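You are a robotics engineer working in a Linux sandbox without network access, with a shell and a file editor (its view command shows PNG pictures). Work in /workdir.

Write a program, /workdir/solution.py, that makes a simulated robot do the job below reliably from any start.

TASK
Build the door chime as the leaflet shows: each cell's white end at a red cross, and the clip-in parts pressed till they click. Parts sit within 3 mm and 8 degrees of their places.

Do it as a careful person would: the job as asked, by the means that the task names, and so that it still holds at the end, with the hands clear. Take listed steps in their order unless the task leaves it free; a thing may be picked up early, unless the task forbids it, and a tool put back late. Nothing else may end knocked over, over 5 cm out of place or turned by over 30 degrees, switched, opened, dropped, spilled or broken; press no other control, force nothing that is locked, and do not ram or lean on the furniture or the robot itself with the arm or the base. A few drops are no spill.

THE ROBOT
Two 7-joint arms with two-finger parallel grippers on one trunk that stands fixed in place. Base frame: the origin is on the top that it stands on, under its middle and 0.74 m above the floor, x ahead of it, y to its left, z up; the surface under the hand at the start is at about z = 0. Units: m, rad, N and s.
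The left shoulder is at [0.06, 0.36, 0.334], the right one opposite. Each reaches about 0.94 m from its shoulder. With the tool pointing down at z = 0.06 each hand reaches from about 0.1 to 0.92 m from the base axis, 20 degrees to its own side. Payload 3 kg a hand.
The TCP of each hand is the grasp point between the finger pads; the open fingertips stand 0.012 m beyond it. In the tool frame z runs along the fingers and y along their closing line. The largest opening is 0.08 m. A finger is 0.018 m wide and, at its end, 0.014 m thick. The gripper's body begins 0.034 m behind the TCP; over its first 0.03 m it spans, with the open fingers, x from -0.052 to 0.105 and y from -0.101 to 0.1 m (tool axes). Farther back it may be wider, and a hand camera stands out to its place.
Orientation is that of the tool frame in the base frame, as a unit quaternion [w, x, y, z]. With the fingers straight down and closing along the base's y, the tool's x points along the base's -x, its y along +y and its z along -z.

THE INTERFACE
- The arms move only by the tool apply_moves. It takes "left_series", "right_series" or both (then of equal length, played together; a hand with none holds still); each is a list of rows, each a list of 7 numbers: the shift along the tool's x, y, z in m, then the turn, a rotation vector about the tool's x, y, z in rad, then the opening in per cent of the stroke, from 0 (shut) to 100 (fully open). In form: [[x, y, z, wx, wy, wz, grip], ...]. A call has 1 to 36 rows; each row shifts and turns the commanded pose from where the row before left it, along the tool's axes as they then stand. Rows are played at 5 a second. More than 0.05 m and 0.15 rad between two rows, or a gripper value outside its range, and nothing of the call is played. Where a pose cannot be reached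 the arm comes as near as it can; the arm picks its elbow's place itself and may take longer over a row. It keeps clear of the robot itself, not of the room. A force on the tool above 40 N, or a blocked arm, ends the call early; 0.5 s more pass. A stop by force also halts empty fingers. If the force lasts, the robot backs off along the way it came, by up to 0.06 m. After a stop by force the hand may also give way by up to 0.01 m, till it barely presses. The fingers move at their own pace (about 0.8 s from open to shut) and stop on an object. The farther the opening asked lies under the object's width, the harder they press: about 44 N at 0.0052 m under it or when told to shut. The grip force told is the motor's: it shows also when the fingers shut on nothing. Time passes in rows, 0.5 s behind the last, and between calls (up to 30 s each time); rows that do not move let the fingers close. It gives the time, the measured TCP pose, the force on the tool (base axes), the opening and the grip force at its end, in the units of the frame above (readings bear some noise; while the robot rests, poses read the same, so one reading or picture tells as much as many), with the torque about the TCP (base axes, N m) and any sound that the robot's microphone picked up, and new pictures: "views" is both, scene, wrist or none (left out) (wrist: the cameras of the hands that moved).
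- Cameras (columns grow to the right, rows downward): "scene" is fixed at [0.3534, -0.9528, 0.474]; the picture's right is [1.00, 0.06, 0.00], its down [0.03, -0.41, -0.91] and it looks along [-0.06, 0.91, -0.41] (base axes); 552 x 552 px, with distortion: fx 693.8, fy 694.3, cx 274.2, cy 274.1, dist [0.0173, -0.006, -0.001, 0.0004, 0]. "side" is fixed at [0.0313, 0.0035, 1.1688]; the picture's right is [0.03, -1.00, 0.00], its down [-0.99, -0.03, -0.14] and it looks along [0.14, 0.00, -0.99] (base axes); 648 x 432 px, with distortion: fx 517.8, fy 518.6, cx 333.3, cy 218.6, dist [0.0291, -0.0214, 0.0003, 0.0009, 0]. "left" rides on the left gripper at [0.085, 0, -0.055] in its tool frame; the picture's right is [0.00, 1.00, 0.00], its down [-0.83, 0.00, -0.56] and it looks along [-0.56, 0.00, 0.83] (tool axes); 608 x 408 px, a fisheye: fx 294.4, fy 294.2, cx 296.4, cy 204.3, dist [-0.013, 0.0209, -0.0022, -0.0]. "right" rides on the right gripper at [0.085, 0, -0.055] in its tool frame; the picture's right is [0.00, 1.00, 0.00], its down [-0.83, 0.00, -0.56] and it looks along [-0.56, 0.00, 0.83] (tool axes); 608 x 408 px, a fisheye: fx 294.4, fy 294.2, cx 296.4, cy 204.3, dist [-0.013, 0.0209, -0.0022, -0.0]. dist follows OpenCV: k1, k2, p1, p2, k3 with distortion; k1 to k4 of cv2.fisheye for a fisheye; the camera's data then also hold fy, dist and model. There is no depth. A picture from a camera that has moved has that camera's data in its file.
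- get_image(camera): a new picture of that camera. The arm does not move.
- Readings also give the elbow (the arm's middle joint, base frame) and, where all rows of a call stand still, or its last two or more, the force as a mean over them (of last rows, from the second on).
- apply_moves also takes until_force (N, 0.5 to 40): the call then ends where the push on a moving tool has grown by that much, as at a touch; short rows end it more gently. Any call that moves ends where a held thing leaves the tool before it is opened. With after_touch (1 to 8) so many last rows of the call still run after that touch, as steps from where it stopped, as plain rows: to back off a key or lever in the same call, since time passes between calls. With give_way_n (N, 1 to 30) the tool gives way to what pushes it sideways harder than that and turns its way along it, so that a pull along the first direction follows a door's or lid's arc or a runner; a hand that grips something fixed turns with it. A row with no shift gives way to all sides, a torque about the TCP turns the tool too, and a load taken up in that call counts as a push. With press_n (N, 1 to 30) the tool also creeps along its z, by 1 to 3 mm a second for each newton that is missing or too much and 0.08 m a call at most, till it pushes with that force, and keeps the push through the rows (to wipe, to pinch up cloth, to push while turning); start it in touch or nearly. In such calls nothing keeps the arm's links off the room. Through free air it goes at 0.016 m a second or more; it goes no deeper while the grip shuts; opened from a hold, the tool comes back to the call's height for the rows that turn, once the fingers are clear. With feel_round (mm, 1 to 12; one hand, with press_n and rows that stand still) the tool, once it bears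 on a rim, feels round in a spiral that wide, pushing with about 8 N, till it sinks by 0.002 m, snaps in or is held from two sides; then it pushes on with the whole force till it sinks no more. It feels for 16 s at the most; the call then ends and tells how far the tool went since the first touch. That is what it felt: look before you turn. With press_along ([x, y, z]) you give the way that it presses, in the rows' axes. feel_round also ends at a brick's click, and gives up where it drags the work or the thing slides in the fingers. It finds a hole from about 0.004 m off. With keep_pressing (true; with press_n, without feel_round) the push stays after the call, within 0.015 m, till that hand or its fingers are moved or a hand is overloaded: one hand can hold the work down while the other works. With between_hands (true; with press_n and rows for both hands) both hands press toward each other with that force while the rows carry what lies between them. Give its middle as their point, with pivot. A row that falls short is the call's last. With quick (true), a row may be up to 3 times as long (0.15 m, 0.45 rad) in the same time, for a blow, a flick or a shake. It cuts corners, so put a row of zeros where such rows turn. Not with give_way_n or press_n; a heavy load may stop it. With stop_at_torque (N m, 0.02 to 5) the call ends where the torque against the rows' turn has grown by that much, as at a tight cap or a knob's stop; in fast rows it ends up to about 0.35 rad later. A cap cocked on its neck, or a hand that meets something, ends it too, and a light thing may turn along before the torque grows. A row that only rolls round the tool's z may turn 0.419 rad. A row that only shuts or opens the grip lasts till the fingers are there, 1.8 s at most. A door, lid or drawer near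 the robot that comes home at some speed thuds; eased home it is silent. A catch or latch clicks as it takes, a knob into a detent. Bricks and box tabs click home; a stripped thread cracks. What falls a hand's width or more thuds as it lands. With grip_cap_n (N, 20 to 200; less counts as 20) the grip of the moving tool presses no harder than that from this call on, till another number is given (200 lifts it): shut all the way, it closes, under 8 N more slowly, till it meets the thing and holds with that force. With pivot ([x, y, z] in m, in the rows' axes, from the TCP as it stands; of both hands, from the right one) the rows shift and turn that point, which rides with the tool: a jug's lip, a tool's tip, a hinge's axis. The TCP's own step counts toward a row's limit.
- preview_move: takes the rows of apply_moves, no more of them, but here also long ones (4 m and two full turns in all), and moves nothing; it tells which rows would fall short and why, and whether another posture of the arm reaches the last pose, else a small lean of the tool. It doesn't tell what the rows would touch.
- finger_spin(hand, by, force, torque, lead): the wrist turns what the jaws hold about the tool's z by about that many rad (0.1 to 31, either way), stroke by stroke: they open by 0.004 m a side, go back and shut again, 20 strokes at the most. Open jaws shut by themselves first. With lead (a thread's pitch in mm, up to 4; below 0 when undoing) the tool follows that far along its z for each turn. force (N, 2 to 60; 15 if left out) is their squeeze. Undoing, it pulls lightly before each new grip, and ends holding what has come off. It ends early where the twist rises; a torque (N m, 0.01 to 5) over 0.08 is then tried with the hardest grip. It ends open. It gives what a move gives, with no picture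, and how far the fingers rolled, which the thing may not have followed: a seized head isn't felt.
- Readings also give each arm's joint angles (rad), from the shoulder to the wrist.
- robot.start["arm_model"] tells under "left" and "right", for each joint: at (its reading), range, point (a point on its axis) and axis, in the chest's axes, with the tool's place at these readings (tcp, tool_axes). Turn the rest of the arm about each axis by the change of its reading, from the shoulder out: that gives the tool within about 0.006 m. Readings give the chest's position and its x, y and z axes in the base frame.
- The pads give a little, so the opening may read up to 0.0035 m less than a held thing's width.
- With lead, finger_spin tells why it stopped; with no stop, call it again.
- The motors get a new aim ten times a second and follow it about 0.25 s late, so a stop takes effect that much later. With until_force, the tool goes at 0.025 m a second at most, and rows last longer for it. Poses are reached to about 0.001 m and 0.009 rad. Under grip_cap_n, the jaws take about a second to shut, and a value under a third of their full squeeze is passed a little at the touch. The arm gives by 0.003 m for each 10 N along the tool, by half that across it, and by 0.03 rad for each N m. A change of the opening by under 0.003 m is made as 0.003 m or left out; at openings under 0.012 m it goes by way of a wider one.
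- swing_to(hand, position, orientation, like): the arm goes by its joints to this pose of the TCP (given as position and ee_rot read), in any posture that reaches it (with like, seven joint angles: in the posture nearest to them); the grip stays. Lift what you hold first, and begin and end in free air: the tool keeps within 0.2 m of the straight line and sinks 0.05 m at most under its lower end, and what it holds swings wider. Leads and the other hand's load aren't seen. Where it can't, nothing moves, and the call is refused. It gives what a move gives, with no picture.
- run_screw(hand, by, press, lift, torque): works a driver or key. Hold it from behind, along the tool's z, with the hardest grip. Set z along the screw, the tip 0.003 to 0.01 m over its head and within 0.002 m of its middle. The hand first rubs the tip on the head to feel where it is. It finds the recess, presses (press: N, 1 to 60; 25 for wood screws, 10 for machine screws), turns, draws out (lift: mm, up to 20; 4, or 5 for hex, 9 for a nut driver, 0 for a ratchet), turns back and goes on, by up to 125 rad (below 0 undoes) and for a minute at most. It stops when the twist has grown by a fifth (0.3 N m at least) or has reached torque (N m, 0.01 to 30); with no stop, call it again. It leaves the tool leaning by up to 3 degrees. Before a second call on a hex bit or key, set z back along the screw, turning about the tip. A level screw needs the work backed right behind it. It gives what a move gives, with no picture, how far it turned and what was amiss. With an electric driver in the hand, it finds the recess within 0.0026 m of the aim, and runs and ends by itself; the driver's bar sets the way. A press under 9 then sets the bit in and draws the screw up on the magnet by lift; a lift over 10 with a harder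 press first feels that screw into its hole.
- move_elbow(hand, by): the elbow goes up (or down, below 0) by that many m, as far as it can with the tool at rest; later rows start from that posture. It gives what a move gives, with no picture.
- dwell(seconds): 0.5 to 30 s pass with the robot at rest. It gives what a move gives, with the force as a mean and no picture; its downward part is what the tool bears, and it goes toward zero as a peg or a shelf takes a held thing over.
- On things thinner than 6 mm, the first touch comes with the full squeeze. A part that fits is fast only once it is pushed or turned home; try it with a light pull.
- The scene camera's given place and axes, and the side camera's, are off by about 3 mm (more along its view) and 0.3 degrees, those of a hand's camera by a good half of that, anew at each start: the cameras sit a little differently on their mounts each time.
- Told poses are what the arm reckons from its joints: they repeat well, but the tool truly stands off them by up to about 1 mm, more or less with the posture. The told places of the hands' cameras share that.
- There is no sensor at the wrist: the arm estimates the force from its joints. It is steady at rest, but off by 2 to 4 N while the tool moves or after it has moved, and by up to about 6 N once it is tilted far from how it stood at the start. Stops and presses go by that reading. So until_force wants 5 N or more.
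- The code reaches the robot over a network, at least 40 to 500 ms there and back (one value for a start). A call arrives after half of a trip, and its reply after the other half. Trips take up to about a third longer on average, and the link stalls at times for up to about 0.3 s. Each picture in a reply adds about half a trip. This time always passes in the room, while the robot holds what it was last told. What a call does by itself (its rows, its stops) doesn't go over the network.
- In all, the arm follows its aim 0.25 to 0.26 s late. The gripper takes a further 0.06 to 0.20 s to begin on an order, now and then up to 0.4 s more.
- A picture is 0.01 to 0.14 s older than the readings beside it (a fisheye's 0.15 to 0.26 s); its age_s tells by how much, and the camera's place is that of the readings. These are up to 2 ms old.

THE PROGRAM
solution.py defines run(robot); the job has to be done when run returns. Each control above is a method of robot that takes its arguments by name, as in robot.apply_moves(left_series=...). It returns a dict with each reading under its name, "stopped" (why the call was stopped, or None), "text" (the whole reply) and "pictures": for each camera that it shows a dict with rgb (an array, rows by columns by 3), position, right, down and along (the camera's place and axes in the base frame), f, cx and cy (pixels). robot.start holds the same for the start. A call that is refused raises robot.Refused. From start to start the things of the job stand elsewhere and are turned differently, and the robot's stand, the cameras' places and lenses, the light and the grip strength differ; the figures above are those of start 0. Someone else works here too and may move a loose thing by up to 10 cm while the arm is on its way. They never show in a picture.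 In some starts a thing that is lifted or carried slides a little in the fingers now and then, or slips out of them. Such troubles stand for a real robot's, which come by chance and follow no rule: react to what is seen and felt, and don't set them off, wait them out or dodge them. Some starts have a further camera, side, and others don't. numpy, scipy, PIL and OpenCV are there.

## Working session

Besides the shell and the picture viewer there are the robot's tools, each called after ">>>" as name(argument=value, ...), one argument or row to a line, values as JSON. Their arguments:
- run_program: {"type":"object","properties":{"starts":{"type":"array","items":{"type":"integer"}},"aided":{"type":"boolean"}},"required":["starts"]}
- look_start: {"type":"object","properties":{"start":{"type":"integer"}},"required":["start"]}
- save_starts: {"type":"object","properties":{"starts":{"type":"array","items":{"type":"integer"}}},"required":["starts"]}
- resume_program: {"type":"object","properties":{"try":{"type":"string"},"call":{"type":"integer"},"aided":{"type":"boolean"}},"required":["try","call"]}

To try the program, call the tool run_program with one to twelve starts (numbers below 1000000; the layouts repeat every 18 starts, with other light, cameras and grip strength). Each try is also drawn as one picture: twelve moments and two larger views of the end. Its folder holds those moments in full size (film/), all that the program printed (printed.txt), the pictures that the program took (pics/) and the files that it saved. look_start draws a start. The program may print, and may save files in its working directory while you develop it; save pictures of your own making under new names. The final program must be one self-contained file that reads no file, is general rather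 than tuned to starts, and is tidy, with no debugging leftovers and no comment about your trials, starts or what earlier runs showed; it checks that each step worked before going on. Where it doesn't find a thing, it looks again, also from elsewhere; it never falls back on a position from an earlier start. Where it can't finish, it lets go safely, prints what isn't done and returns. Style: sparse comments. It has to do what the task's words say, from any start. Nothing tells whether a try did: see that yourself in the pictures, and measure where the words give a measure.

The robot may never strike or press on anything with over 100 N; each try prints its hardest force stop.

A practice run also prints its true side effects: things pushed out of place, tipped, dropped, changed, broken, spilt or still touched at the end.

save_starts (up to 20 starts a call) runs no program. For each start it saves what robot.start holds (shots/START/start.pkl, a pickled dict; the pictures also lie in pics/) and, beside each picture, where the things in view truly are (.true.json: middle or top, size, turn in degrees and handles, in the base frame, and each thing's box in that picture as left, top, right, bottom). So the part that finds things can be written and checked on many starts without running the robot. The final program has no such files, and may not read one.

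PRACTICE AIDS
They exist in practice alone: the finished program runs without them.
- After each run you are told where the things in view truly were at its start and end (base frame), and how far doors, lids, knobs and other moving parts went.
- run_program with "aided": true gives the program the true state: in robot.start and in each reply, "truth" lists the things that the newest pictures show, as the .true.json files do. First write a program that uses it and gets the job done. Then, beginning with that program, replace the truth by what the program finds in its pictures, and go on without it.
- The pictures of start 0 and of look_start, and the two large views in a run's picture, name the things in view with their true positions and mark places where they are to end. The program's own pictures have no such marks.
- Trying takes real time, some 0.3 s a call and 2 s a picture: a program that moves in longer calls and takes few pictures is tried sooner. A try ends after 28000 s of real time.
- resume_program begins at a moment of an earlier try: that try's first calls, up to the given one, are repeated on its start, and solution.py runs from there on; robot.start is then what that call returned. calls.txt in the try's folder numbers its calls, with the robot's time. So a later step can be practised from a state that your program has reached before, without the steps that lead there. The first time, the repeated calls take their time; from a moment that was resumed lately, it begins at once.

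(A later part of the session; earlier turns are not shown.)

```bash
cd /workdir; cat fake.py; cat dev.py show2.py; ls runs
```

```text
"""Offline stand-in for the robot: python fake.py START [faults] ; logs in /tmp/fk/START*/log.txt"""
import os,sys,pickle,time,glob
os.environ['OMP_NUM_THREADS']='1'
import numpy as np, cv2
cv2.setNumThreads(1)
from truth import things
W='/workdir'
def load():
    code=''.join(open(f).read() for f in sorted(glob.glob(W+'/src/*.py')))+open(W+'/exp/log.py').read()
    open('S.py','w').write(code); sys.path.insert(0,os.getcwd()); sys.dont_write_bytecode=True
    import S
    for k in S.KIT: k.shape.bevel=0.0
    return S
def world(S,s):
    T=things(s)
    KN={'bar mount':S.MOUNT,'striker coil':S.COIL,'terminal block':S.TERMINAL,'chime cell':S.CELL,'cell strap':S.STRAP,'short resonator':S.SHORT_RESONATOR,'long resonator':S.LONG_RESONATOR,'long tone bar':S.LONG_BAR,'short tone bar':S.SHORT_BAR}
    OFF={S.MOUNT:180,S.COIL:0,S.TERMINAL:0,S.SHORT_RESONATOR:270,S.LONG_RESONATOR:270}
    bar=[t for t in T if t['name']=='long tone bar'][0]['centre']
    pl=[t for t in T if 'back plate' in t['name']] or [dict(centre=[bar[0]-.105,bar[1]-.285,0],yaw=-90)]
    plate=S.frame(np.r_[pl[0]['centre'][:2],S.PLATE_TOP],S.yawed(pl[0]['yaw']*S.DEG))
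    t=[t for t in T if 'leaflet' in t['name']][0]; R=S.yawed(t['yaw']*S.DEG); leaflet=S.frame(np.r_[t['centre'][:2],0]-R@[0,.0965,0],R)
    parts=[]
    for t in T:
        if t['name'] in KN:
            k=KN[t['name']]; c=np.array(t['centre']); floor=S.TRAY_FLOOR if k is S.CELL else S.RACK_FLOOR if k in S.BARS else 0
            yaw=(t['yaw']+(90 if k is S.CELL else 0))*S.DEG
            if k in OFF:
                q=k.resting(k.rests[0],0,c); yaw=(t['yaw']+OFF[k])*S.DEG-np.arctan2(q[1,2],q[0,2])
            p=S.Part(k,k.resting(S.EZ if k in S.BARS else k.rests[0],yaw,c,floor)); p.state='loose'; parts.append(p)
    return plate,leaflet,parts
class Fake:
    class Refused(Exception): pass
    def __init__(r,S,s,faults,seed):
        r.S=S; r.rng=np.random.default_rng(seed); r.faults=faults
        r.start=pickle.load(open(f'{W}/shots/{s}/start.pkl','rb')); r.st={k:v for k,v in r.start.items() if k not in('pictures','truth')}
        r.c={k:S.Chain(k,r.start['arm_model'][k]) for k in ('left','right')}
        r.q={k:r.c[k].angles(r.start[k+'_joint angles']) for k in r.c}
        r.w={k:.08 for k in r.c}; r.held={k:None for k in r.c}
        r.mount={k:S.nudged(S.CAMERA,r.rng.normal(0,[.0015]*3+[.0025]*3)) for k in r.c}
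        r.plate,r.leaflet,r.parts=world(S,s)
        missing=S.KIT-__import__('collections').Counter(p.kind for p in r.parts)
        r.fixed=[]
        for p in r.parts:
            base=p.pose@S.frame()
            if p.kind is S.CELL: r.fixed.append((S.Shape([S.block((-43,43),(-18,18),(-4,0),'wood')]+[S.block((-43,43),(14*k,18*k),(0,6),'wood') for k in(1,-1)]),base))
            if p.kind in S.BARS: r.fixed.append((S.Shape([S.block((x-8,x+8),(-25,25),(-6,0),'wood') for x in(50,-50)]+[S.block((x-8,x+8),(2*k,25*k),(0,9),'wood') for x in(50,-50) for k in(1,-1)]),base))
        r.fixed.append((S.Shape([S.block((-35,35),(-17,17),(0,60),'yellow')]),S.frame(r.plate[:3,3]*[1,1,0]+[.375,-.58,0])))
        r.fixed.append((S.Shape([S.Prism([(0,0),(193,0),(145,265)],0,S.about(210),'white')]),r.leaflet))
        for k in missing.elements():
            p=S.Part(k,k.resting(k.rests[0],r.rng.uniform(0,6),r.free_spot(r.plate[:3,3],.5))); p.state='loose'; r.parts.append(p)
        r.snap={k:r.rng.uniform(8,28) for k in S.KIT}
        P=r.start['pictures']['right']; r.cam={k:P[k] for k in('f','fy','cx','cy','dist')}
        v=r.mkview('right'); v.tool=np.eye(4); v.mount=np.eye(4)
        r.local=v.rays(np.stack(np.meshgrid(np.arange(608.),np.arange(408.)),-1)).astype(np.float32)
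        r.cpu=time.process_time(); r.said=set(); r.rows=0
    def free_spot(r,near,radius,without=None):
        S=r.S; boxes=S.TRUNK+S.leaflet_boxes(r.leaflet)+S.bulk_box(S.PLATE,r.plate)
        for sh,po in r.fixed+[(p.kind.shape,p.pose) for p in r.parts if p is not without]: boxes=boxes+S.bulk_box(sh,po)
        for _ in range(300):
            c=np.r_[near[:2]+r.rng.uniform(-radius,radius,2),.01]
            if np.linalg.norm(c[:2]-near[:2])<radius and c[0]>.09 and boxes.distances(c[None]).min()>(without.kind.shape.radius+.01 if without else .06): return c
    def log(r,*a): r.S.note('      FAKE',*a)
    def tool(r,k): return r.c[k].links(r.q[k])[7]
    def mkview(r,k):
        S=r.S; v=S.View.__new__(S.View); v.focal=np.array([r.cam['f'],r.cam['fy']]); v.centre=np.array([r.cam['cx'],r.cam['cy']]); v.dist=np.array(r.cam['dist'],float)
        v.tool=r.tool(k); v.mount=r.mount[k]; return v
    def picture(r,k):
        S=r.S; v=r.mkview(k); P=v.pose; o=P[:3,3]; rays=r.local@P[:3,:3].T.astype(np.float32)
        depth=o[2]/np.maximum(-rays[...,2],1e-6); hit=o+rays*depth[...,None]
        im=S.SHADES[S.WOOD,0]*(1+.05*np.sin(hit[...,1:2]*200))
        off=(hit[...,0]>r.plate[0,3]+.47)|(np.abs(hit[...,1]-r.plate[1,3])>.71)|(hit[...,0]<-.2); im[off]=(150,150,140); depth=depth+.007
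        hb=S.hand_boxes(r.w[k]); hand=S.Shape([S.block(*[(1e3*(c-h*.98),1e3*(c+h*.98)) for c,h in zip(C,H)],'black') for C,H in zip(hb.centres[4:],hb.halves[4:])]+[S.block((-25,25),(-100,100),(-60,-34),'white')])
        for sh,po in [(S.PLATE,r.plate),(hand,v.tool)]+r.fixed+[(p.kind.shape,p.pose) for p in r.parts]:
            oo=S.apply(S.inverse(po),o)
            for pr in sh.prisms:
                e=pr.edges; pts=S.apply(po,(e[:,:1]+(e[:,1:]-e[:,:1])*np.linspace(0,1,7)[:,None]).reshape(-1,3))
                if ((pts-o)@P[:3,2]).max()<0: continue
                px=v.project(pts); lo=np.maximum(px.min(0)-4,0).astype(int); hi=np.minimum(px.max(0)+5,(608,408)).astype(int)
                if (hi<=lo).any(): continue
                sl=np.s_[lo[1]:hi[1],lo[0]:hi[0]]
                N=pr.planes[:,:3]@po[:3,:3].T; slope=rays[sl]@N.T.astype(np.float32)+1e-9; reach=(pr.planes[:,3]-pr.planes[:,:3]@oo).astype(np.float32)/slope
                ent=np.where(slope<0,reach,-np.inf); enter=ent.max(-1); leave=np.where(slope>0,reach,np.inf).min(-1)
                m=(enter<leave)&(enter>0)&(enter<depth[sl]); f=ent.argmax(-1)[m]
                col=S.shaded(np.full(len(N),S.PAINTS.index(pr.paint)),N[:,2])*(1+.12*N[:,:1]+.06*N[:,1:2])
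                if po is r.leaflet: col[:]=(190,185,175)
                depth[sl][m]=enter[m]; im[sl][m]=col[f]
        im=cv2.GaussianBlur(im.astype(np.float32),(0,0),.7)+r.rng.normal(0,2,im.shape)
        T=S.shifted(v.tool@S.CAMERA,[.001,0,.001])
        return dict(r.cam,rgb=im.clip(0,255).astype(np.uint8),position=T[:3,3],right=T[:3,0],down=T[:3,1],along=T[:3,2])
    def begin(r):
        r.st['clock']+=min(time.process_time()-r.cpu,30); r.st['stopped']=None; r.st['heard']=None; r.st['pictures']={}
    def rep(r,k):
        T=r.tool(k); r.st[k+'_position']=T[:3,3]; r.st[k+'_ee_rot']=np.roll(r.S.Rotation.from_matrix(T[:3,:3]).as_quat(),1); r.st[k+'_joint angles']=r.c[k].readings(r.q[k]); r.st[k+'_width']=r.w[k]
        r.cpu=time.process_time(); return dict(r.st)
    def seat_near(r,p,pose,side=.0018):
        S=r.S
        if p.kind in S.BARS and pose[2,2]<0: pose=pose@S.frame(2*p.kind.centre,S.rot(np.pi*S.EX))
        for kind,seat in S.STEPS:
            if kind is p.kind:
                for tw in kind.twins:
                    goal=r.plate@seat@tw; d=pose[:3,3]-goal[:3,3]
                    turn=S.turn_between(kind,pose,goal) if kind is S.CELL else S.gap(pose,goal)[1]
                    if np.abs(d@goal[:3,:2]).max()<side and -.02<d[2]<.014 and turn<.2: return goal,d[2]
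        return None,None
    def obstacles(r,without=()):
        S=r.S; L=[('plate',S.PLATE,r.plate)]+[('fixed',*f) for f in r.fixed[:-1]]+[(p.kind.name,p.kind.shape,p.pose) for p in r.parts if p not in without]
        return [(n,S.Boxes.around(sh.bounds,po),sh,po) for n,sh,po in L]+[('leaflet',S.leaflet_boxes(r.leaflet),None,None)]
    def touching(r,k,T,obst):
        S=r.S; p=r.held[k]; boxes=S.hand_boxes(round(r.w[k],4)).carried(T[None])
        if p:
            goal,h=r.seat_near(p,T@p.in_hand)
            if goal is None: boxes=boxes+S.Boxes.around(p.kind.shape.bounds,T@p.in_hand,-.0004)
        if boxes.lowest().min()<-.0002: return 'table'
        for n,b,sh,po in obst:
            if sh is not None and np.linalg.norm(S.apply(po,sh.middle)-T[:3,3])>sh.radius+.17: continue
            if boxes.gaps(b).min()<-.0004: return n
    def grip(r,k,aim):
        S=r.S; T=r.tool(k); p=r.held[k]
        if p:
            if aim>r.w[k]+.002: r.release(k); r.w[k]=aim
            return
        if aim<r.w[k]-1e-4:
            for p in r.parts:
                L=S.inverse(T)@p.pose; c=S.apply(L,p.kind.centre); ax=max(S.AXES,key=lambda a:(L[:3,:3]@a)[1]); width=2*p.kind.body@np.abs(ax)
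                if np.linalg.norm(c)>.1 or aim>width or abs(c[1])>r.w[k]/2 or width>r.w[k]+.001: continue
                sq=S.Rotation.align_vectors([S.EY],[L[:3,:3]@ax])[0].as_matrix()@L[:3,:3]; L=S.frame(c*[1,0,1]-sq@p.kind.centre,sq)
                inside=np.all(np.abs(S.apply(S.inverse(L),S.PAD)-p.kind.centre)<p.kind.body,1).mean()
                if inside>.08:
                    r.held[k]=p; p.in_hand=L; p.state='held'; r.w[k]=width-r.rng.uniform(.0005,.002); r.log('grasp',p.kind.name,'pad %.2f'%inside); return
        r.w[k]=aim
    def release(r,k,dropped=False):
        S=r.S; p,r.held[k]=r.held[k],None
        if p in r.held.values(): return
        goal,h=r.seat_near(p,p.pose,.004 if p.kind in S.BARS else .0018)
        if p.state=='seated': p.pose=goal; return
        if goal is not None and not dropped:
            clip=p.kind.clips; p.pose=S.shifted(goal,.0025*clip*S.EZ); p.state='perched' if clip else 'seated'; r.log('released in seat',p.kind.name,p.state); return
        low=S.Boxes.around(p.kind.shape.bounds,p.pose).lowest().min(); up=S.up_axis(p.pose); c=p.centre
        along=S.EX if abs(up[0])<.5 else S.EY; a=p.pose[:3,:3]@along; yaw=np.arctan2(a[1],a[0])
        if low>.012 and p.kind in S.BARS and not hasattr(p,'fell2') and r.rng.random()<.7:
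            p.fell2=True; mode=r.rng.integers(3); r.log('BARFALL',mode); p.state='loose'
            if mode<2: p.pose=p.kind.resting(S.EY,yaw+r.rng.normal(0,.05),c+[r.rng.choice([-.013,.013]),r.rng.normal(0,.004),0],.015); return
            spot=r.free_spot(c,.25,p); p.pose=p.kind.resting(S.EZ,yaw+r.rng.normal(0,.5),spot); p.floor=0; return
        if low>.012:
            r.log('FALL',p.kind.name,low); up=p.kind.rests[r.rng.integers(len(p.kind.rests))]; yaw+=r.rng.normal(0,.7)
            for rad in (.05,.1,.2,.3):
                spot=r.free_spot(c,rad,p)
                if spot is not None: c=spot; break
            r.st['heard']='thud'
        p.pose=p.kind.resting(up,yaw,c,S.RACK_FLOOR*(p.kind in S.BARS and up[2]>.5 and low>.003)); p.state='loose'
    def mishaps(r,k,dt):
        S=r.S; p=r.held[k]; T=r.tool(k)
        if p and p.state=='held' and T[2,3]>.07:
            if 's' in r.faults and r.rng.random()<dt/25:
                step=np.r_[0,0,-r.rng.uniform(.001,.004),0,0,0]; step[:3]=T[:3,:3].T@step[:3]; step[1]=0; step[4]=r.rng.normal(0,.05); p.in_hand=S.nudged(p.in_hand,step); r.log('SLIDE',p.kind.name,step)
            if ('d' in r.faults and r.rng.random()<dt/70) or ('b' in r.faults and p.kind in S.BARS and not hasattr(p,'fell')):
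                p.fell=True
                r.release(k,True); r.w[k]=0.0; r.st['stopped']='the held thing left the tool'; return True
        if p and 'p' in r.faults and not hasattr(r,'shoved') and np.linalg.norm((T[:3,3]-r.plate[:3,3])[:2])<.2 and T[2,3]>.09 and sum(q.state=='seated' for q in r.parts)>=r.rng.integers(4):
            r.shoved=True; new=S.nudged(r.plate,np.r_[r.rng.uniform(.02,.05),r.rng.uniform(-.06,.06),0,0,0,r.rng.normal(0,.2)]); r.log('PLATE MOVED',S.step_between(r.plate,new))
            for q in r.parts:
                if q.state=='seated': q.pose=new@S.inverse(r.plate)@q.pose
            r.plate=new
        if not p and 'm' in r.faults and r.rng.random()<dt/25:
            near=[p for p in r.parts if p.state=='loose' and p.kind not in S.BARS+(S.CELL,) and .03<np.linalg.norm(p.centre-T[:3,3])<.12]
            if near:
                p=near[0]; c=r.free_spot(p.centre,.1,p)
                if c is not None: r.log('MOVED',p.kind.name,c-p.centre); p.pose=S.nudged(p.pose,np.r_[(c-p.centre)[:2],0,0,0,r.rng.normal(0,.3)])
    def apply_moves(r,views='none',until_force=None,quick=False,**kw):
        S=r.S; r.begin(); k='left' if 'left_series' in kw else 'right'; rows=np.array(kw.pop(k+'_series')); assert not kw,kw
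        f=3 if quick else 1
        if not 0<len(rows)<=36 or np.linalg.norm(rows[:,:3],axis=1).max()>.05*f or np.linalg.norm(rows[:,3:6],axis=1).max()>.15*f: raise r.Refused('row too long')
        T=r.tool(k); r.st['clock']+=.8
        for row in rows:
            dt=max(.2,np.linalg.norm(row[:3])/.025 if until_force else 0)
            if abs(row[6]*.0008-r.w[k])>.003 and not(r.held[k] and row[6]==0):
                if not row[:6].any(): dt+=.6
                r.grip(k,row[6]*.0008)
            r.st['clock']+=dt
            goal=T@S.frame(row[:3],S.rot(row[3:6])); obst=r.obstacles([r.held[k]])
            for P in S.line(T,goal,.0005 if until_force else .01,.1):
                p=r.held[k]; down=P[2,3]<r.tool(k)[2,3]-1e-6
                if p and until_force and down:
                    seat,h=r.seat_near(p,P@p.in_hand)
                    if seat is not None and p.kind.clips and h<.0025 and p.state=='held':
                        if until_force>r.snap[p.kind]: p.state='seated'; r.st['heard']='snap'; r.log('snap',p.kind.name,S.step_between(seat,P@p.in_hand))
                        else: r.st['stopped']='force'; break
                    if seat is not None and h<0: r.st['stopped']='force'; break
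                hit=r.touching(k,P,obst) if until_force or P[2,3]<.25 else None
                if hit and until_force and down:
                    top=[p for p in r.parts if p.kind.name==hit and p.state=='perched' and np.linalg.norm((p.centre-P[:3,3])[:2])<.02]
                    if top and until_force>r.snap[top[0].kind]:
                        top[0].state='seated'; top[0].pose=S.shifted(top[0].pose,-.0025*S.EZ); r.st['heard']='snap'; obst=r.obstacles(); r.log('pressed',hit)
                    else: r.st['stopped']='force'; r.log('touch',hit); break
                elif hit and (hit,round(r.st['clock']/10)) not in r.said: r.said.add((hit,round(r.st['clock']/10))); r.log('COLLISION',hit,P[:3,3])
                q=r.c[k].follow(r.q[k][None],P)[0]
                if r.c[k].slack(q)<0: r.log('JOINT LIMIT'); q=np.clip(q,r.c[k].low,r.c[k].high)
                r.q[k]=q
                if p and p.state=='held': p.pose=r.tool(k)@p.in_hand
            T=goal
            if r.st['stopped'] or (row[:6].any() and r.mishaps(k,dt)): break
        if views!='none': r.st['pictures']={k:r.picture(k)}; r.st['clock']+=.2
        return r.rep(k)
    def clear(r,k,q):
        S=r.S; o='left' if k=='right' else 'right'; N=S.Boxes.around([]); room=S.Room(r.c[k],N,N,N,r.c[o].links(r.q[o]),False); h=S.hand_boxes(.03)
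        return (room.arm_gaps(q,h)[:,1]>.008)&(h.carried(r.c[k].links(q)[:,7]).gaps(S.TRUNK).reshape(len(q),-1).min(1)>.02)
    def preview_move(r,**kw):
        S=r.S; r.begin(); (key,rows),=kw.items(); k=key[:-7]; assert len(rows)<=36; T=r.tool(k); q=r.q[k][None]; ok=True
        for row in np.array(rows):
            G=T@S.frame(row[:3],S.rot(row[3:6]))
            for P in S.line(T,G,.02,.1) if ok else ():
                q=r.c[k].follow(q,P); ok=ok and r.c[k].slack(q)[0]>0 and r.clear(k,q)[0]
            T=G
        q=r.c[k].postures(T); r.st['clock']+=.2; r.cpu=time.process_time()
        return dict(text='every row is in reach' if ok else 'would fall short: '+('another posture' if len(q) and r.clear(k,q).any() else 'no clear posture'))
    def get_image(r,camera):
        r.begin(); r.st['clock']+=.4; r.st['pictures']={camera:r.picture(camera)}; return r.rep(camera)
    def swing_to(r,hand,like,**kw):
        r.begin(); k=hand; q=r.c[k].angles(like)
        if q[3]<-2.88: raise r.Refused('folded')
        if not r.clear(k,np.linspace(r.q[k],q,12)[1:]).all(): raise r.Refused('meets itself')
        dt=.9+1.35*np.abs(q-r.q[k]).max(); r.st['clock']+=dt+.3; obst=r.obstacles([r.held[k]])
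        for a in np.linspace(r.q[k],q,12):
            r.q[k]=a; T=r.tool(k); hit=r.touching(k,T,obst)
            if hit: r.log('COLLISION in swing',hit,T[:3,3])
            if r.held[k]: r.held[k].pose=T@r.held[k].in_hand
        r.mishaps(k,dt); return r.rep(k)
if __name__=='__main__':
    s=int(sys.argv[1]); faults=sys.argv[2] if len(sys.argv)>2 else '-'; seed=int(sys.argv[3]) if len(sys.argv)>3 else 0
    d=f'/tmp/fk/{s}{faults}{seed}'; os.makedirs(d,exist_ok=True); T=things(s); things=lambda s:T
    os.chdir(d); S=load(); r=Fake(S,s,faults,seed*100+s); t=time.time()
    if os.environ.get('ONLY'):
        keep=eval(os.environ['ONLY']); left=S.Builder.steps_left
        S.Builder.steps_left=lambda b:[st for st in left(b) if [i for i,(k,p) in enumerate(S.STEPS) if p is st[1]][0] in keep]
    S.run(r)
    log=open('log.txt').read()
    print('RESULT',s,faults,seed,'seated',sum(p.state=='seated' for p in r.parts),'clock %.0f real %.0f'%(r.st['clock'],time.time()-t),{w:log.count(w) for w in('no way','refused','preview','again','COLLISION','JOINT LIMIT','FALL','MOVED','SLIDE','[v') if w in log})
import glob,os,pickle,sys
_g={}
def load_src(parts='abcdefghijkl'):
    code=''.join(open(f).read() for f in sorted(glob.glob('/workdir/src/*.py')) if os.path.basename(f)[0] in parts)
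    open('/tmp/S.py','w').write(code)
    sys.path.insert(0,'/tmp'); sys.dont_write_bytecode=True
    import S; return S
S=load_src()
globals().update({k:v for k,v in vars(S).items() if not k.startswith('__')})
def pic(f):
    d=pickle.load(open(f,'rb')); return list(d['pictures'].values())[0]
def save(f,im): cv2.imwrite(f,np.ascontiguousarray(np.clip(im,0,255).astype(np.uint8)[...,::-1]))
def draw(view,items,k=3,centre=None,size=(200,150),gamma=0.8,raw=False):
    """items: (outline,pose)"""
    if centre is None: x0,y0,size=0,0,view.image.shape[1::-1]
    else: x0,y0=int(centre[0]-size[0]/2),int(centre[1]-size[1]/2)
    M=np.array([[k,0,-x0*k+(k-1)/2],[0,k,-y0*k+(k-1)/2]],float)
    im=cv2.warpAffine(view.image,M,(int(size[0]*k),int(size[1]*k)),flags=cv2.INTER_CUBIC)
    im=(255*(np.clip(im,0,255)/255)**gamma).astype(np.uint8)
    for o,pose in items:
        p=view.project(apply(pose,o.points))@M[:,:2].T+M[:,2]
        ok=np.ones(len(p),bool) if raw else (np.abs(o.misfit(pose))<1)&(o.strength>0.2)
        for q,g in zip(p,ok): cv2.circle(im,(int(q[0]*16),int(q[1]*16)),14,(0,255,255) if g else (255,0,255),-1,cv2.LINE_AA,4)
    return im
def grid(ims,n):
    ims=list(ims)
    while len(ims)%n: ims.append(ims[0]*0)
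    return np.vstack([np.hstack(ims[i:i+n]) for i in range(0,len(ims),n)])
np.set_printoptions(precision=2,suppress=True,linewidth=160)
def loadv(f):
    d=pickle.load(open(f,'rb')); v=View.__new__(View); v.image=d['image'].astype(np.float32)
    for k in ('focal','centre','dist','tool','mount'): setattr(v,k,d[k])
    v.hand=hand_shape(d['width']); v.d=d; return v
KINDS={k.name:k for k in KIT}
def scene_of(v,skip=None):
    d=v.d; L=[(PLATE,d['plate'])]+[(KINDS[n].shape,d['plate']@s) for n,s in d['seated']]+[(KINDS[n].shape,p) for i,(n,p) in enumerate(d['loose']) if i!=skip]
    return L
def overlay(v,shape,poses,others,k=4,size=(130,110)):
    c=v.project(apply(poses[0],shape.middle)); out=[draw(v,[],k,c,size,0.6)]
    for p in poses:
        o=Outline(v,shape,p,others,3.0); o.search(p,2); out.append(draw(v,[(o,p)],k,c,size,0.6))
    return out
def mm(s): return '[%s | %s]'%(' '.join('%5.1f'%x for x in s[:3]*1e3),' '.join('%5.1f'%x for x in s[3:]/DEG))
from dev import *
import sys
ims=[]
for a in sys.argv[1:]:
    run,fs=a.split(':')
    for f in fs.split(','):
        v=loadv(f'runs/{run.replace("s","_start")}/v{int(f):03d}.pkl'); im=draw(v,[],1,gamma=0.9); cv2.putText(im,run+' '+f,(5,25),0,.8,(0,255,255),2); ims.append(im)
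save('v/a.png',grid(ims,3))
002_start10
003_start3
005_start3
006_start3
007_start3
008_start3
009_start3
010_start3
011_start0
011_start1
011_start10
011_start13
011_start15
011_start16
011_start2
011_start4
011_start5
011_start6
011_start7
011_start9
012_start0
012_start1
012_start2
012_start4
013_start0
014_start0
015_start1
015_start4
016_start1
017_start36
017_start37
017_start38
017_start39
018_start3
019_start3
020_start4
021_start0
021_start1
021_start10
021_start11
021_start16
021_start2
021_start3
021_start4
021_start5
021_start7
021_start8
021_start9
022_start54
022_start55
022_start56
022_start57
022_start59
022_start61
022_start62
022_start65
022_start66
022_start68
022_start70
022_start71
023_start59
023_start70
023_start72
023_start73
023_start74
023_start76
023_start78
023_start81
023_start82
023_start85
023_start87
023_start89
```

```bash
cd /workdir; cp -r src src_bak8; cat lg.sh; grep -n "PRINT\|FORCED" runs/023_start59/log.txt | cut -c1-170 | head -50; tail -3 runs/023_start59/log.txt
```

```text
#!/bin/bash
sed -e 's/stop: stopped in row \([0-9]*\) ([a-z]* hand): the force on the tool changed[^|]*|/touch r\1/' -e 's/ heard: None |//' -e 's/ real [0-9]* cpu [0-9]*//' "$1" | awk '/\[v[0-9]+\]/{v=$2" "substr($3,1,1); next} {print $0 (v?"   "v:""); v=""}' | cut -c1-${W:-175}
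22: 105.0 PRINT the fingers did not get the coil; trying again
25: 108.1 PRINT the coil is not where it was; trying again
89: 242.5 PRINT the coil does not go into its place; trying again
106: 283.2 PRINT the left arm stopped: stopped in row 4 (left hand): the arm was blocked (arm near the robot's body); the commanded pose is now the measured one; trying a
138: 360.5 PRINT the short resonator is not where it was; trying again
156: 398.6 PRINT the right arm stopped: stopped (right hand): the held thing left the tool; the commanded pose is now the measured one; trying again
162: 409.3 PRINT no way for the left arm; trying again
181: 477.0 PRINT no way for the left arm; trying again
187: 518.0 PRINT no way for the left arm; trying again
205: 594.4 PRINT no way for the left arm; trying again
217: 643.4 PRINT the coil is not where it was; trying again
247: 710.8 PRINT the left arm stopped: stopped (left hand): the held thing left the tool; the commanded pose is now the measured one; trying again
275: 784.6 PRINT the left arm stopped: stopped in row 7 (left hand): the held thing left the tool; the commanded pose is now the measured one; trying again
276: 784.6 PRINT GAVE UP 1 the left arm stopped: stopped in row 7 (left hand): the held thing left the tool; the commanded pose is now the measured one
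303: 846.5 PRINT the right arm stopped: stopped in row 13 (right hand): the held thing left the tool; the commanded pose is now the measured one; trying again
401:1033.9 PRINT the long resonator met something on its way down; trying again
611:1550.9 FORCED DROP long tone bar 0.559 (293.1 244.4 104.2 mm)
613:1553.1 PRINT forced drop; trying again
645:1643.3 PRINT left: ['coil']
1642.3    stop: stopped in row 15 (left hand): the force on the tool changed by as much as was asked; the commanded pose now lies on the row's line, as far along as the tool got | heard: None | F [1.5, 0.3, 2.8] z 56.1 w 0.0
1642.3 push 15 [1.7 0.1 -0.2 mm | 0.1 -0.1 0.2 deg] False
1643.3 PRINT left: ['coil']
```

```bash
cd /workdir; W=190 ./l2.sh 023_start85 860 1060 | head -90
```

```text
 862.0 locate [-0.2 0.0 0.0 mm | -0.0 0.0 -0.9 deg] 0.753   [v101] r
 865.3 at part [0.3 -0.3 -0.2 mm | -0.1 -0.1 -0.2 deg]
 866.7 width -0.0011
 875.1 put [0.6 0.6 -0.2 mm | 0.0 -0.3 0.1 deg]   [v102] r
 877.0 move bar mount left (290.6 200.6 8.0 mm) (1 0 0) -> (470.0 440.0 0.0 mm) (0 0 1) False
 898.0 locate [0.4 -1.0 -0.0 mm | -0.0 0.0 -1.0 deg] 0.938   [v103] l
 901.3 at part [-0.4 -0.4 0.2 mm | -0.1 0.3 0.0 deg]
 902.7 width -0.0014
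 911.1 PRINT no way for the left arm; trying again
 918.2 put [0.3 0.1 -0.0 mm | 0.3 -0.2 -0.4 deg]   [v108] l
 948.4 inspect bar mount <bar mount (1 0 0) 0.843 0.198 0.167 False>   [v110] r
 948.4 move bar mount left (291.3 201.9 8.0 mm) (1 0 0) -> (470.0 440.0 0.0 mm) (0 0 1) False
 967.0 locate [0.9 -0.7 0.0 mm | -0.0 0.0 -0.2 deg] 0.931   [v111] l
 970.3 at part [0.7 1.1 0.1 mm | -0.2 -0.2 0.3 deg]
 971.8 width -0.0014
 980.1 PRINT no way for the left arm; trying again
 987.6 put [0.4 0.5 -0.1 mm | 0.2 0.1 -0.1 deg]   [v116] l
1015.3 inspect bar mount <bar mount (1 0 0) 0.946 0.196 0.194 False>   [v118] r
1015.3 move bar mount left (292.7 202.3 8.0 mm) (1 0 0) -> (470.0 440.0 0.0 mm) (0 0 1) False
1039.2 PRINT no way for the left arm; trying again
1051.2     ! look raised no way for the left arm
1051.2 move bar mount right (292.7 202.3 8.0 mm) (1 0 0) -> (290.0 211.5 8.0 mm) (1 0 0) False
```

```bash
cd /workdir; awk '$1>=876 && $1<=920' runs/023_start85/log.txt | cut -c1-260; awk '$1>=1015 && $1<=1100' runs/023_start85/log.txt | cut -c1-260; cat > x.py <<'E'
from dev import *
for i in range(103,109):
    d=pickle.load(open(f'runs/023_start85/v{i:03d}.pkl','rb')); print(i,d['angles'],d['tcp'][:3,3]*1e3,d['tcp'][:3,2],d['tcp'][:3,0])
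E
python x.py
```

```text
 877.0 move bar mount left (290.6 200.6 8.0 mm) (1 0 0) -> (470.0 440.0 0.0 mm) (0 0 1) False
 898.0   [v103] left real 3904 cpu 70
 898.0 locate [0.4 -1.0 -0.0 mm | -0.0 0.0 -1.0 deg] 0.938
 901.3 at part [-0.4 -0.4 0.2 mm | -0.1 0.3 0.0 deg]
 902.7 width -0.0014
 905.9   [v104] left real 3942 cpu 71
 907.6   [v105] left real 3953 cpu 71
 909.4   [v106] left real 3965 cpu 71
 911.1   [v107] left real 3976 cpu 71
 911.1     ! travel raised no way for the left arm
 911.1 PRINT no way for the left arm; trying again
 914.9   [v108] left real 3997 cpu 71
 918.2 put [0.3 0.1 -0.0 mm | 0.3 -0.2 -0.4 deg]
1015.3   [v118] right real 4415 cpu 73
1015.3 inspect bar mount <bar mount (1 0 0) 0.946 0.196 0.194 False>
1015.3 move bar mount left (292.7 202.3 8.0 mm) (1 0 0) -> (470.0 440.0 0.0 mm) (0 0 1) False
1035.2   [v119] left real 4477 cpu 73
1036.5   [v120] left real 4484 cpu 73
1037.8   [v121] left real 4489 cpu 73
1039.2   [v122] left real 4496 cpu 73
1039.2     ! travel raised no way for the left arm
1039.2 PRINT no way for the left arm; trying again
1046.0   [v123] left real 4519 cpu 74
1047.7   [v124] left real 4526 cpu 74
1049.5   [v125] left real 4534 cpu 74
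1051.2   [v126] left real 4542 cpu 74
1051.2     ! travel raised no way for the left arm
1051.2     ! look raised no way for the left arm
1051.2 move bar mount right (292.7 202.3 8.0 mm) (1 0 0) -> (290.0 211.5 8.0 mm) (1 0 0) False
1071.3   [v127] right real 4617 cpu 74
1071.3 locate [-0.1 0.5 -0.0 mm | -0.0 0.0 -0.1 deg] 0.956
1074.6 at part [0.4 -0.0 0.6 mm | 0.1 0.1 0.3 deg]
1075.9 width -0.0011
1079.3   [v128] right real 4659 cpu 74
1082.9 put [-0.4 -0.0 -0.0 mm | 0.0 -0.1 -0.2 deg]
1084.8 move bar mount right (289.6 200.0 8.0 mm) (1 0 0) -> (330.0 -340.0 0.0 mm) (0 0 1) False
1088.0   [v129] right real 4706 cpu 75
1088.0 locate [-0.0 -0.0 0.0 mm | -0.0 -0.0 -0.1 deg] 0.949
1091.6 at part [-0.0 0.9 0.2 mm | -0.0 -0.0 -0.5 deg]
1093.0 width -0.0014
1096.4    refused right [0.74, 0.57, 0.2, -2.04, -1.76, 3.41, 1.15] [0.33, 0.36, 0.16, -2.24, -0.87, 2.52, 0.59] it found no way there; nothing moved
103 [ 0.75  1.04 -1.43 -2.81  1.57  1.5   3.22] [286.2 193.5  68.8] [ 0.29  0.5  -0.81] [-0.41 -0.71 -0.58]
104 [ 0.8   1.08 -1.44 -2.82  1.59  1.49  3.18] [288.8 194.6  69.3] [ 0.28  0.48 -0.83] [-0.36 -0.75 -0.55]
105 [ 0.8   1.08 -1.44 -2.82  1.59  1.49  3.18] [288.8 194.6  69.2] [ 0.28  0.48 -0.83] [-0.36 -0.75 -0.55]
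106 [ 0.8   1.08 -1.44 -2.82  1.59  1.49  3.18] [288.8 194.6  69.2] [ 0.28  0.48 -0.83] [-0.36 -0.75 -0.55]
107 [ 0.8   1.08 -1.44 -2.82  1.59  1.49  3.18] [288.8 194.6  69.3] [ 0.28  0.48 -0.83] [-0.36 -0.75 -0.55]
108 [ 0.76  1.07 -1.43 -2.81  1.59  1.49  3.23] [286.2 192.1  68. ] [ 0.29  0.49 -0.82] [-0.41 -0.71 -0.57]
```

```bash
cd /workdir; W=200 ./l2.sh 023_start59 85 660 | head -130
```

```text
  92.4 inspect coil <coil (1 0 0) 0.847 0.171 1 False>   [v014] r
  92.4 move coil right (497.7 -220.1 12.0 mm) (1 0 0) -> (506.2 -320.0 12.0 mm) (1 0 0) False
  98.2 locate [-0.3 0.6 0.0 mm | -0.0 0.0 0.2 deg] 0.998   [v015] r
 101.4 at part [0.1 0.0 -0.6 mm | -0.2 -0.2 0.2 deg]
 103.0 width -0.052
 105.0 PRINT the fingers did not get the coil; trying again
 108.1 inspect coil None   [v016] r
 108.1 PRINT the coil is not where it was; trying again
 144.6 inspect coil <coil (1 0 0) 1 0.122 0.443 False>   [v023] r
 144.6 move coil right (444.8 -177.4 12.0 mm) (1 0 0) -> (506.2 -320.0 12.0 mm) (1 0 0) False
 146.9 locate [0.2 -0.3 -0.0 mm | 0.0 -0.0 0.0 deg] 0.989   [v024] r
 149.8 at part [0.4 0.5 -0.5 mm | -0.1 0.1 -0.1 deg]
 151.4 width -0.0009
 157.1 put [0.2 -0.4 0.4 mm | -0.1 0.1 0.0 deg]   [v025] r
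 158.7 move coil left (490.2 -320.4 12.0 mm) (1 0 0) -> (270.0 -60.0 0.0 mm) (0 0 1) False
 174.0 locate [-1.1 1.5 -0.0 mm | -0.0 -0.0 -0.4 deg] 0.696   [v026] l
 177.9 at part [-0.5 -0.6 -0.6 mm | -0.2 0.3 -0.0 deg]
 179.8 width -0.0009
 186.8    touch r11 F [0.3, 1.9, -0.1] z 33.1 w 51.1   [v027] l
 186.8 put [0.6 -0.2 2.1 mm | -0.0 0.1 0.4 deg]
 188.4 move coil left (270.6 -60.3 16.2 mm) (0 0 1) -> (344.5 298.6 7.0 mm) (0 0 1) True
 191.6 locate [-0.3 -0.6 0.0 mm | -0.0 0.0 -0.3 deg] 0.878   [v028] l
 194.8 at part [-0.1 0.6 -0.2 mm | -0.0 0.2 -0.1 deg]
 196.2 width -0.0022   [v029] l
 196.2 hold [-0.4 0.1 -0.0 mm | 0.0 -0.0 0.0 deg] 0.874
 206.8 hold [-0.2 0.1 0.0 mm | -0.0 0.0 0.3 deg] 0.579   [v030] l
 206.8 plate [-0.3 -0.0 0.4 mm | -0.0 0.0 -0.3 deg] 0.87
 209.4 push 15 [0.7 -0.3 35.6 mm | 0.2 -0.2 -0.1 deg] False
 211.3 hold [-0.0 0.0 0.0 mm | 0.0 -0.0 0.0 deg] 0.59   [v031] l
 211.3 plate [-0.2 0.5 0.1 mm | -0.0 0.0 0.1 deg] 0.911
 215.6 push 15 [-0.3 -0.5 11.9 mm | -0.3 0.1 -0.1 deg] False
 216.9 hold [-0.1 0.0 0.0 mm | 0.0 0.0 -0.1 deg] 0.552   [v032] l
 216.9 plate [-0.5 -0.6 1.0 mm | -0.0 0.0 -0.2 deg] 0.797
 220.5 push 15 [0.9 0.0 8.8 mm | 0.7 0.3 0.0 deg] False
 221.7 hold [-0.1 -0.0 0.0 mm | 0.0 -0.0 -0.0 deg] 0.526   [v033] l
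 221.7 plate [0.1 0.5 0.1 mm | -0.0 0.0 0.0 deg] 0.873
 224.8 push 15 [0.6 -0.0 7.8 mm | 0.3 0.2 0.1 deg] False
 226.1 hold [-0.0 -0.0 0.0 mm | 0.0 -0.0 0.0 deg] 0.546   [v034] l
 226.1 plate [-0.1 -0.0 0.3 mm | -0.0 0.0 -0.0 deg] 0.827
 229.3 push 15 [0.1 -0.2 6.8 mm | 0.5 0.8 0.1 deg] False
 230.5 hold [-0.0 0.0 0.0 mm | 0.0 0.0 -0.0 deg] 0.52   [v035] l
 230.5 plate [0.0 0.1 0.2 mm | -0.0 0.0 0.1 deg] 0.846
 233.1 push 15 [1.1 -0.3 8.0 mm | 0.6 0.3 0.3 deg] False
 234.3 hold [0.1 -0.0 -0.0 mm | -0.0 -0.0 0.0 deg] 0.57   [v036] l
 234.3 plate [0.1 -0.4 0.5 mm | -0.0 0.0 -0.1 deg] 0.808
 237.0 push 15 [0.5 0.4 11.7 mm | 0.1 -0.0 -0.2 deg] False
 238.2 hold [0.0 -0.0 0.0 mm | -0.0 0.0 -0.0 deg] 0.574   [v037] l
 238.2 plate [-0.1 0.2 0.2 mm | -0.0 0.0 -0.0 deg] 0.837
 241.3 push 15 [1.1 0.1 8.4 mm | 0.3 0.2 0.2 deg] False
 242.5 PRINT the coil does not go into its place; trying again   [v038] l
 258.2    touch r12 F [-0.8, -0.9, -0.3] z 24.3 w 21.8   [v039] l
 258.2 put [0.4 -0.1 0.5 mm | 0.2 0.1 0.3 deg]
 262.1 plate [-0.6 1.0 -0.8 mm | 0.0 0.0 0.2 deg] 0.982   [v040] l
 266.4 inspect coil <coil (0 0 1) 0.889 0.198 0.539 False>   [v041] l
 266.4 move coil left (271.3 -60.7 16.3 mm) (0 0 1) -> (343.3 300.0 7.0 mm) (0 0 1) True
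 268.0 locate [-0.4 0.4 -0.0 mm | -0.0 0.0 -0.1 deg] 0.881   [v042] l
 270.9 at part [0.4 -0.6 0.8 mm | 0.2 -0.1 0.1 deg]
 272.2 width -0.0022   [v043] l
 272.2 hold [-1.4 0.1 -0.0 mm | 0.0 -0.0 0.1 deg] 0.856
 283.2    stop r4 the arm was blocked (arm near the robot's body)[-0.4, -0.5, -1.2] z 100.9 w 21.8
 283.2 PRINT the left arm stopped: stopped in row 4 (left hand): the arm was blocked (arm near the robot's body)
 295.1 put [-0.0 -0.1 1.6 mm | -0.1 -0.0 -0.0 deg]   [v044] l
 299.0 plate [1.0 0.2 -0.7 mm | 0.0 -0.0 0.1 deg] 0.956   [v045] l
 303.3 inspect coil <coil (0 0 1) 0.871 0.187 0.473 False>   [v046] l
 303.3 move coil right (270.6 -60.8 16.3 mm) (0 0 1) -> (344.1 300.2 7.0 mm) (0 0 1) True
 316.6 locate [-0.1 0.3 0.0 mm | 0.0 -0.0 0.1 deg] 0.874   [v047] r
 319.7 at part [0.4 -0.1 -0.3 mm | -0.2 -0.0 -0.1 deg]
 321.2 width -0.0022   [v048] r
 321.2 hold [0.1 0.1 -0.0 mm | -0.0 -0.0 0.0 deg] 0.871
 325.5 hold [0.1 0.0 0.0 mm | 0.0 0.0 0.1 deg] 0.823   [v049] r
 325.5 plate [1.1 -1.9 -0.2 mm | -0.0 -0.0 0.1 deg] 0.8
 331.4    touch r18 F [-0.8, -0.1, 0.2] z 31.9 w 21.8
 331.4 push 15 [1.1 0.5 1.2 mm | -0.1 -0.3 -0.1 deg] False
 334.1    touch r8 F [-0.6, -0.5, 1.8] z 31.8 w 21.8
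 334.1 push 26 [0.2 0.3 1.1 mm | -0.0 0.1 -0.1 deg] False
 336.9    stop: None | heard: snap | F [-6.0, -14.4, 28.4] z 29.9 w 21.8
 336.9 push 37 [-0.0 0.1 -0.8 mm | 0.3 -0.1 0.2 deg] True
 341.3 inspect coil <coil (1 0 0) 0.948 0.19 1 False>   [v050] r
 341.3     . toward  cpu 6.23 True
 354.2 inspect short resonator None   [v051] r
 357.4 inspect short resonator None   [v052] r
 360.5 inspect short resonator None   [v053] r
 360.5 PRINT the short resonator is not where it was; trying again
 362.3 move coil right (146.0 123.9 12.0 mm) (1 0 0) -> (258.1 -74.1 12.0 mm) (1 0 0) False
 366.2 locate [0.3 0.6 0.0 mm | 0.0 0.0 -0.1 deg] 0.765   [v054] r
 369.2 at part [0.3 -0.0 0.4 mm | 0.1 0.3 -0.1 deg]
 370.7 width -0.0014
 376.8    touch r11 F [-0.6, -0.7, -0.4] z 17.4 w 31.1   [v055] r
 376.8 put [-1.3 0.5 0.4 mm | -0.2 0.2 -0.2 deg]
 378.4 move coil right (248.7 -59.5 12.0 mm) (1 0 0) -> (250.0 -60.0 0.0 mm) (0 0 1) False
 384.8 locate [-0.3 0.0 0.0 mm | 0.0 0.0 0.3 deg] 0.928   [v056] r
 387.9 at part [-0.4 0.2 0.2 mm | 0.1 0.4 0.1 deg]
 389.6 width -0.0006
 398.6    stop: stopped (right hand): the held thing left the tool[-1.2, -1.6, -0.6] z 178.8 w 0.0
 398.6     noway goals 23 [-0.45, 0.41, 1.41, -2.55, 0.36, 1.93, -0.92] (139.1 -31.2 178.8 mm)
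 398.6 PRINT the right arm stopped: stopped (right hand): the held thing left the tool
 409.3     noway goals 6 [0.86, -0.45, 0.03, -2.2, 0.01, 1.75, -0.01] (320.1 686.9 460.4 mm)
 409.3     ! look raised no way for the left arm
 409.3 PRINT no way for the left arm; trying again
 436.2 inspect coil <coil (1 0 0) 0.875 0.188 0.678 False>   [v058] r
 444.3 move coil left (-14.5 -167.7 12.0 mm) (1 0 0) -> (250.0 -43.8 12.0 mm) (1 0 0) False
 477.0     noway goals 4 [-0.55, 0.43, -1.13, -2.24, 0.45, 2.36, -0.31] (-2.0 -170.6 180.7 mm)
 477.0 PRINT no way for the left arm; trying again
 518.0 move coil left (-14.5 -167.7 12.0 mm) (1 0 0) -> (264.1 -51.9 12.0 mm) (1 0 0) False   [v059] r
 518.0     noway goals 27 [0.88, -0.45, 0.01, -2.2, 0.01, 1.75, -0.0] (319.7 686.5 459.7 mm)
 518.0 PRINT no way for the left arm; trying again
 559.6 move coil left (-14.5 -167.7 12.0 mm) (1 0 0) -> (258.1 -45.9 12.0 mm) (1 0 0) False   [v060] r
 594.4     noway goals 1 [-0.59, 0.72, -0.92, -2.24, 0.97, 2.53, -1.48] (45.7 -165.6 62.9 mm)
 594.4 PRINT no way for the left arm; trying again
 599.1 move coil left (-14.5 -167.7 12.0 mm) (1 0 0) -> (264.1 -51.9 12.0 mm) (1 0 0) False   [v061] l
 606.6 locate [-0.1 0.7 -0.0 mm | 0.0 -0.0 0.4 deg] 0.865   [v062] l
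 609.8 at part [0.6 0.5 0.0 mm | 0.0 -0.0 0.2 deg]
 611.5 width 0.0008
 634.0 put [-0.3 -0.1 0.4 mm | 0.1 -0.1 -0.3 deg]   [v063] l
 635.8 move coil left (249.8 -60.1 12.0 mm) (1 0 0) -> (258.1 -45.9 12.0 mm) (1 0 0) False
 643.4 locate [-1.3 2.3 -0.0 mm | -0.0 -0.0 7.4 deg] 0.0139   [v064] l
 643.4 PRINT the coil is not where it was; trying again
 649.8 inspect coil <coil (1 0 0) 0.968 0.143 0.432 False>   [v066] l
 649.8 move coil left (238.1 -53.7 12.0 mm) (1 0 0) -> (258.1 -45.9 12.0 mm) (1 0 0) False
 651.3 locate [0.5 0.1 0.0 mm | -0.0 0.0 -0.0 deg] 0.978   [v067] l
 654.2 at part [0.8 -0.4 -0.4 mm | 0.2 0.2 0.2 deg]
 655.9 width -0.0009
```

```bash
cd /workdir; grep -n "FORCED DROP cell" runs/023_start74/log.txt; W=200 ./l2.sh 023_start74 0 5000 | grep -A45 "FORCED DROP cell" | head -70; cat > x.py <<'E'
from dev import *
st=pickle.load(open('shots/0/start.pkl','rb')); c=Chain('left',st['arm_model']['left']); print(c.low,c.high)
for r in (.27,.29,.31,.33,.35):
  for z in (.03,.08):
    q=c.postures(frame((.06+r,.36,z),DOWN)); q=q[twist(q)<=0]; print(r,z,q[:,3].min().round(2),q[:,3].max().round(2))
E
python x.py
```

```text
131: 358.2 FORCED DROP cell 0.806 (315.7 -215.1 88.0 mm)
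 358.2 FORCED DROP cell 0.806 (315.7 -215.1 88.0 mm)
 360.9 PRINT forced drop; trying again
 373.3 inspect cell <cell (0 0 1) 0.872 0.161 1 False>   [v045] r
 388.3 inspect cell <cell (0 0 1) 0.848 0.203 0.425 True>   [v046] l
 391.0 inspect cell <cell (0 0 1) 0.848 0.145 0.246 True>   [v047] l
 409.7 locate [-0.2 -0.3 0.7 mm | -1.1 -2.1 -1.0 deg] 0.816   [v048] r
 412.7 at part [0.3 0.4 -0.5 mm | 0.2 0.3 -0.1 deg]
 414.3 width 0.0073
 415.2    stop r2 the force on the tool passed its limit at 40 N (the readings are from after the stop)[-2.0, 1.9, 3.1] z 
 415.2 PRINT the right arm stopped: stopped in row 2 (right hand): the force on the tool passed its limit at 40 N (the readings are from after the stop)
 446.9    touch r10 F [0.2, 0.2, -5.7] z 36.3 w 54.2   [v049] r
 446.9 put [0.3 -0.3 15.1 mm | 0.1 -0.0 0.0 deg]
 459.2    touch r11 F [0.0, -0.4, -3.3] z 29.1 w 54.2   [v050] r
 459.2 put [-1.0 -0.7 7.9 mm | -0.2 -0.1 0.1 deg]
 470.0 plate [0.0 0.1 0.1 mm | 0.0 -0.0 0.3 deg] 0.0259   [v051] r
 470.0 plate [-17.9 -4.6 -0.0 mm | -0.0 -0.0 -0.0 deg] 0.0708
 470.0 plate [-164.1 139.9 0.0 mm | -0.0 0.0 -53.2 deg] 0.0631
 470.0 move cell right (422.0 -346.9 16.9 mm) (0 0 1) -> (314.9 -214.7 7.0 mm) (0 0 1) True
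 475.6 locate [0.1 1.4 -0.0 mm | 0.0 0.0 1.0 deg] 0.979   [v052] r
 478.8 at part [0.2 0.4 -0.4 mm | 0.0 -0.3 0.0 deg]
 480.5 width -0.0023   [v053] r
 480.5 hold [0.7 0.2 0.0 mm | 0.0 0.0 -0.0 deg] 0.901
 492.9 hold [0.1 0.0 -0.0 mm | -0.0 -0.0 -0.0 deg] 0.93   [v054] r
 492.9 plate [-0.0 -1.9 -0.1 mm | -0.0 0.0 -1.1 deg] 0.0145
 492.9 plate [34.1 2.4 0.0 mm | -0.0 0.0 -8.7 deg] 0.0278
 492.9 PRINT the back plate is not where it was; trying again
 511.4 put [0.7 -0.9 0.3 mm | -0.2 -0.0 0.0 deg]   [v055] r
 514.9 plate [-2.3 -4.0 -0.0 mm | -0.0 0.0 0.5 deg] 0.0156   [v056] r
 514.9 plate [19.0 -17.9 0.0 mm | -0.0 -0.0 0.1 deg] 0.0773
 514.9 plate [-112.9 -183.3 -0.0 mm | 0.0 -0.0 6.0 deg] 0.0468
 525.5 inspect cell <cell (0 0 1) 0.789 0.197 0.283 True>   [v057] r
 528.5 inspect cell <cell (0 0 1) 0.634 0.202 0.479 True>   [v058] r
 528.5 move cell right (268.9 -679.7 17.6 mm) (0 0 1) -> (470.0 0.0 -0.1 mm) (0 0 1) False
 533.1 locate [0.8 0.6 0.2 mm | 1.4 -2.9 0.9 deg] 0.775   [v059] r
 536.3    touch r12 F [0.3, -0.1, -0.1] z 27.5 w 58.9
 536.3 at part [0.4 -0.3 7.7 mm | -0.2 -0.0 -0.1 deg]
 536.3 PRINT the fingers met something on their way to the cell; trying again
 549.3 inspect cell <cell (0 0 1) 0.712 0.198 0.265 True>   [v061] r
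 552.4 inspect cell <cell (0 0 1) 0.604 0.205 1 True>   [v062] r
 552.4 move cell right (268.8 -679.7 17.5 mm) (0 0 1) -> (470.0 0.0 -0.1 mm) (0 0 1) False
 558.6 locate [0.9 0.7 1.4 mm | 0.5 -1.5 0.6 deg] 0.756   [v063] r
 560.7    touch r7 F [-1.4, -0.7, 0.8] z 51.6 w 34.7
 560.7 at part [0.4 -0.3 30.7 mm | -0.1 0.3 -0.3 deg]
 560.7 PRINT the fingers met something on their way to the cell; trying again
 571.9 inspect cell None   [v065] r
 577.4 inspect cell <cell (0 0 1) 0.607 0.152 0.228 True>   [v066] r
[-2.86 -1.73 -2.86 -3.04 -2.86  0.02 -2.08] [ 2.86  1.73  2.86 -0.65  2.86  3.72  3.65]
0.27 0.03 -3.04 -2.76
0.27 0.08 -3.03 -2.98
0.29 0.03 -3.0 -2.68
0.29 0.08 -3.04 -2.92
0.31 0.03 -2.95 -2.61
0.31 0.08 -2.99 -2.86
0.33 0.03 -2.89 -2.74
0.33 0.08 -2.93 -2.8
0.35 0.03 -2.83 -2.69
0.35 0.08 -2.87 -2.74
```

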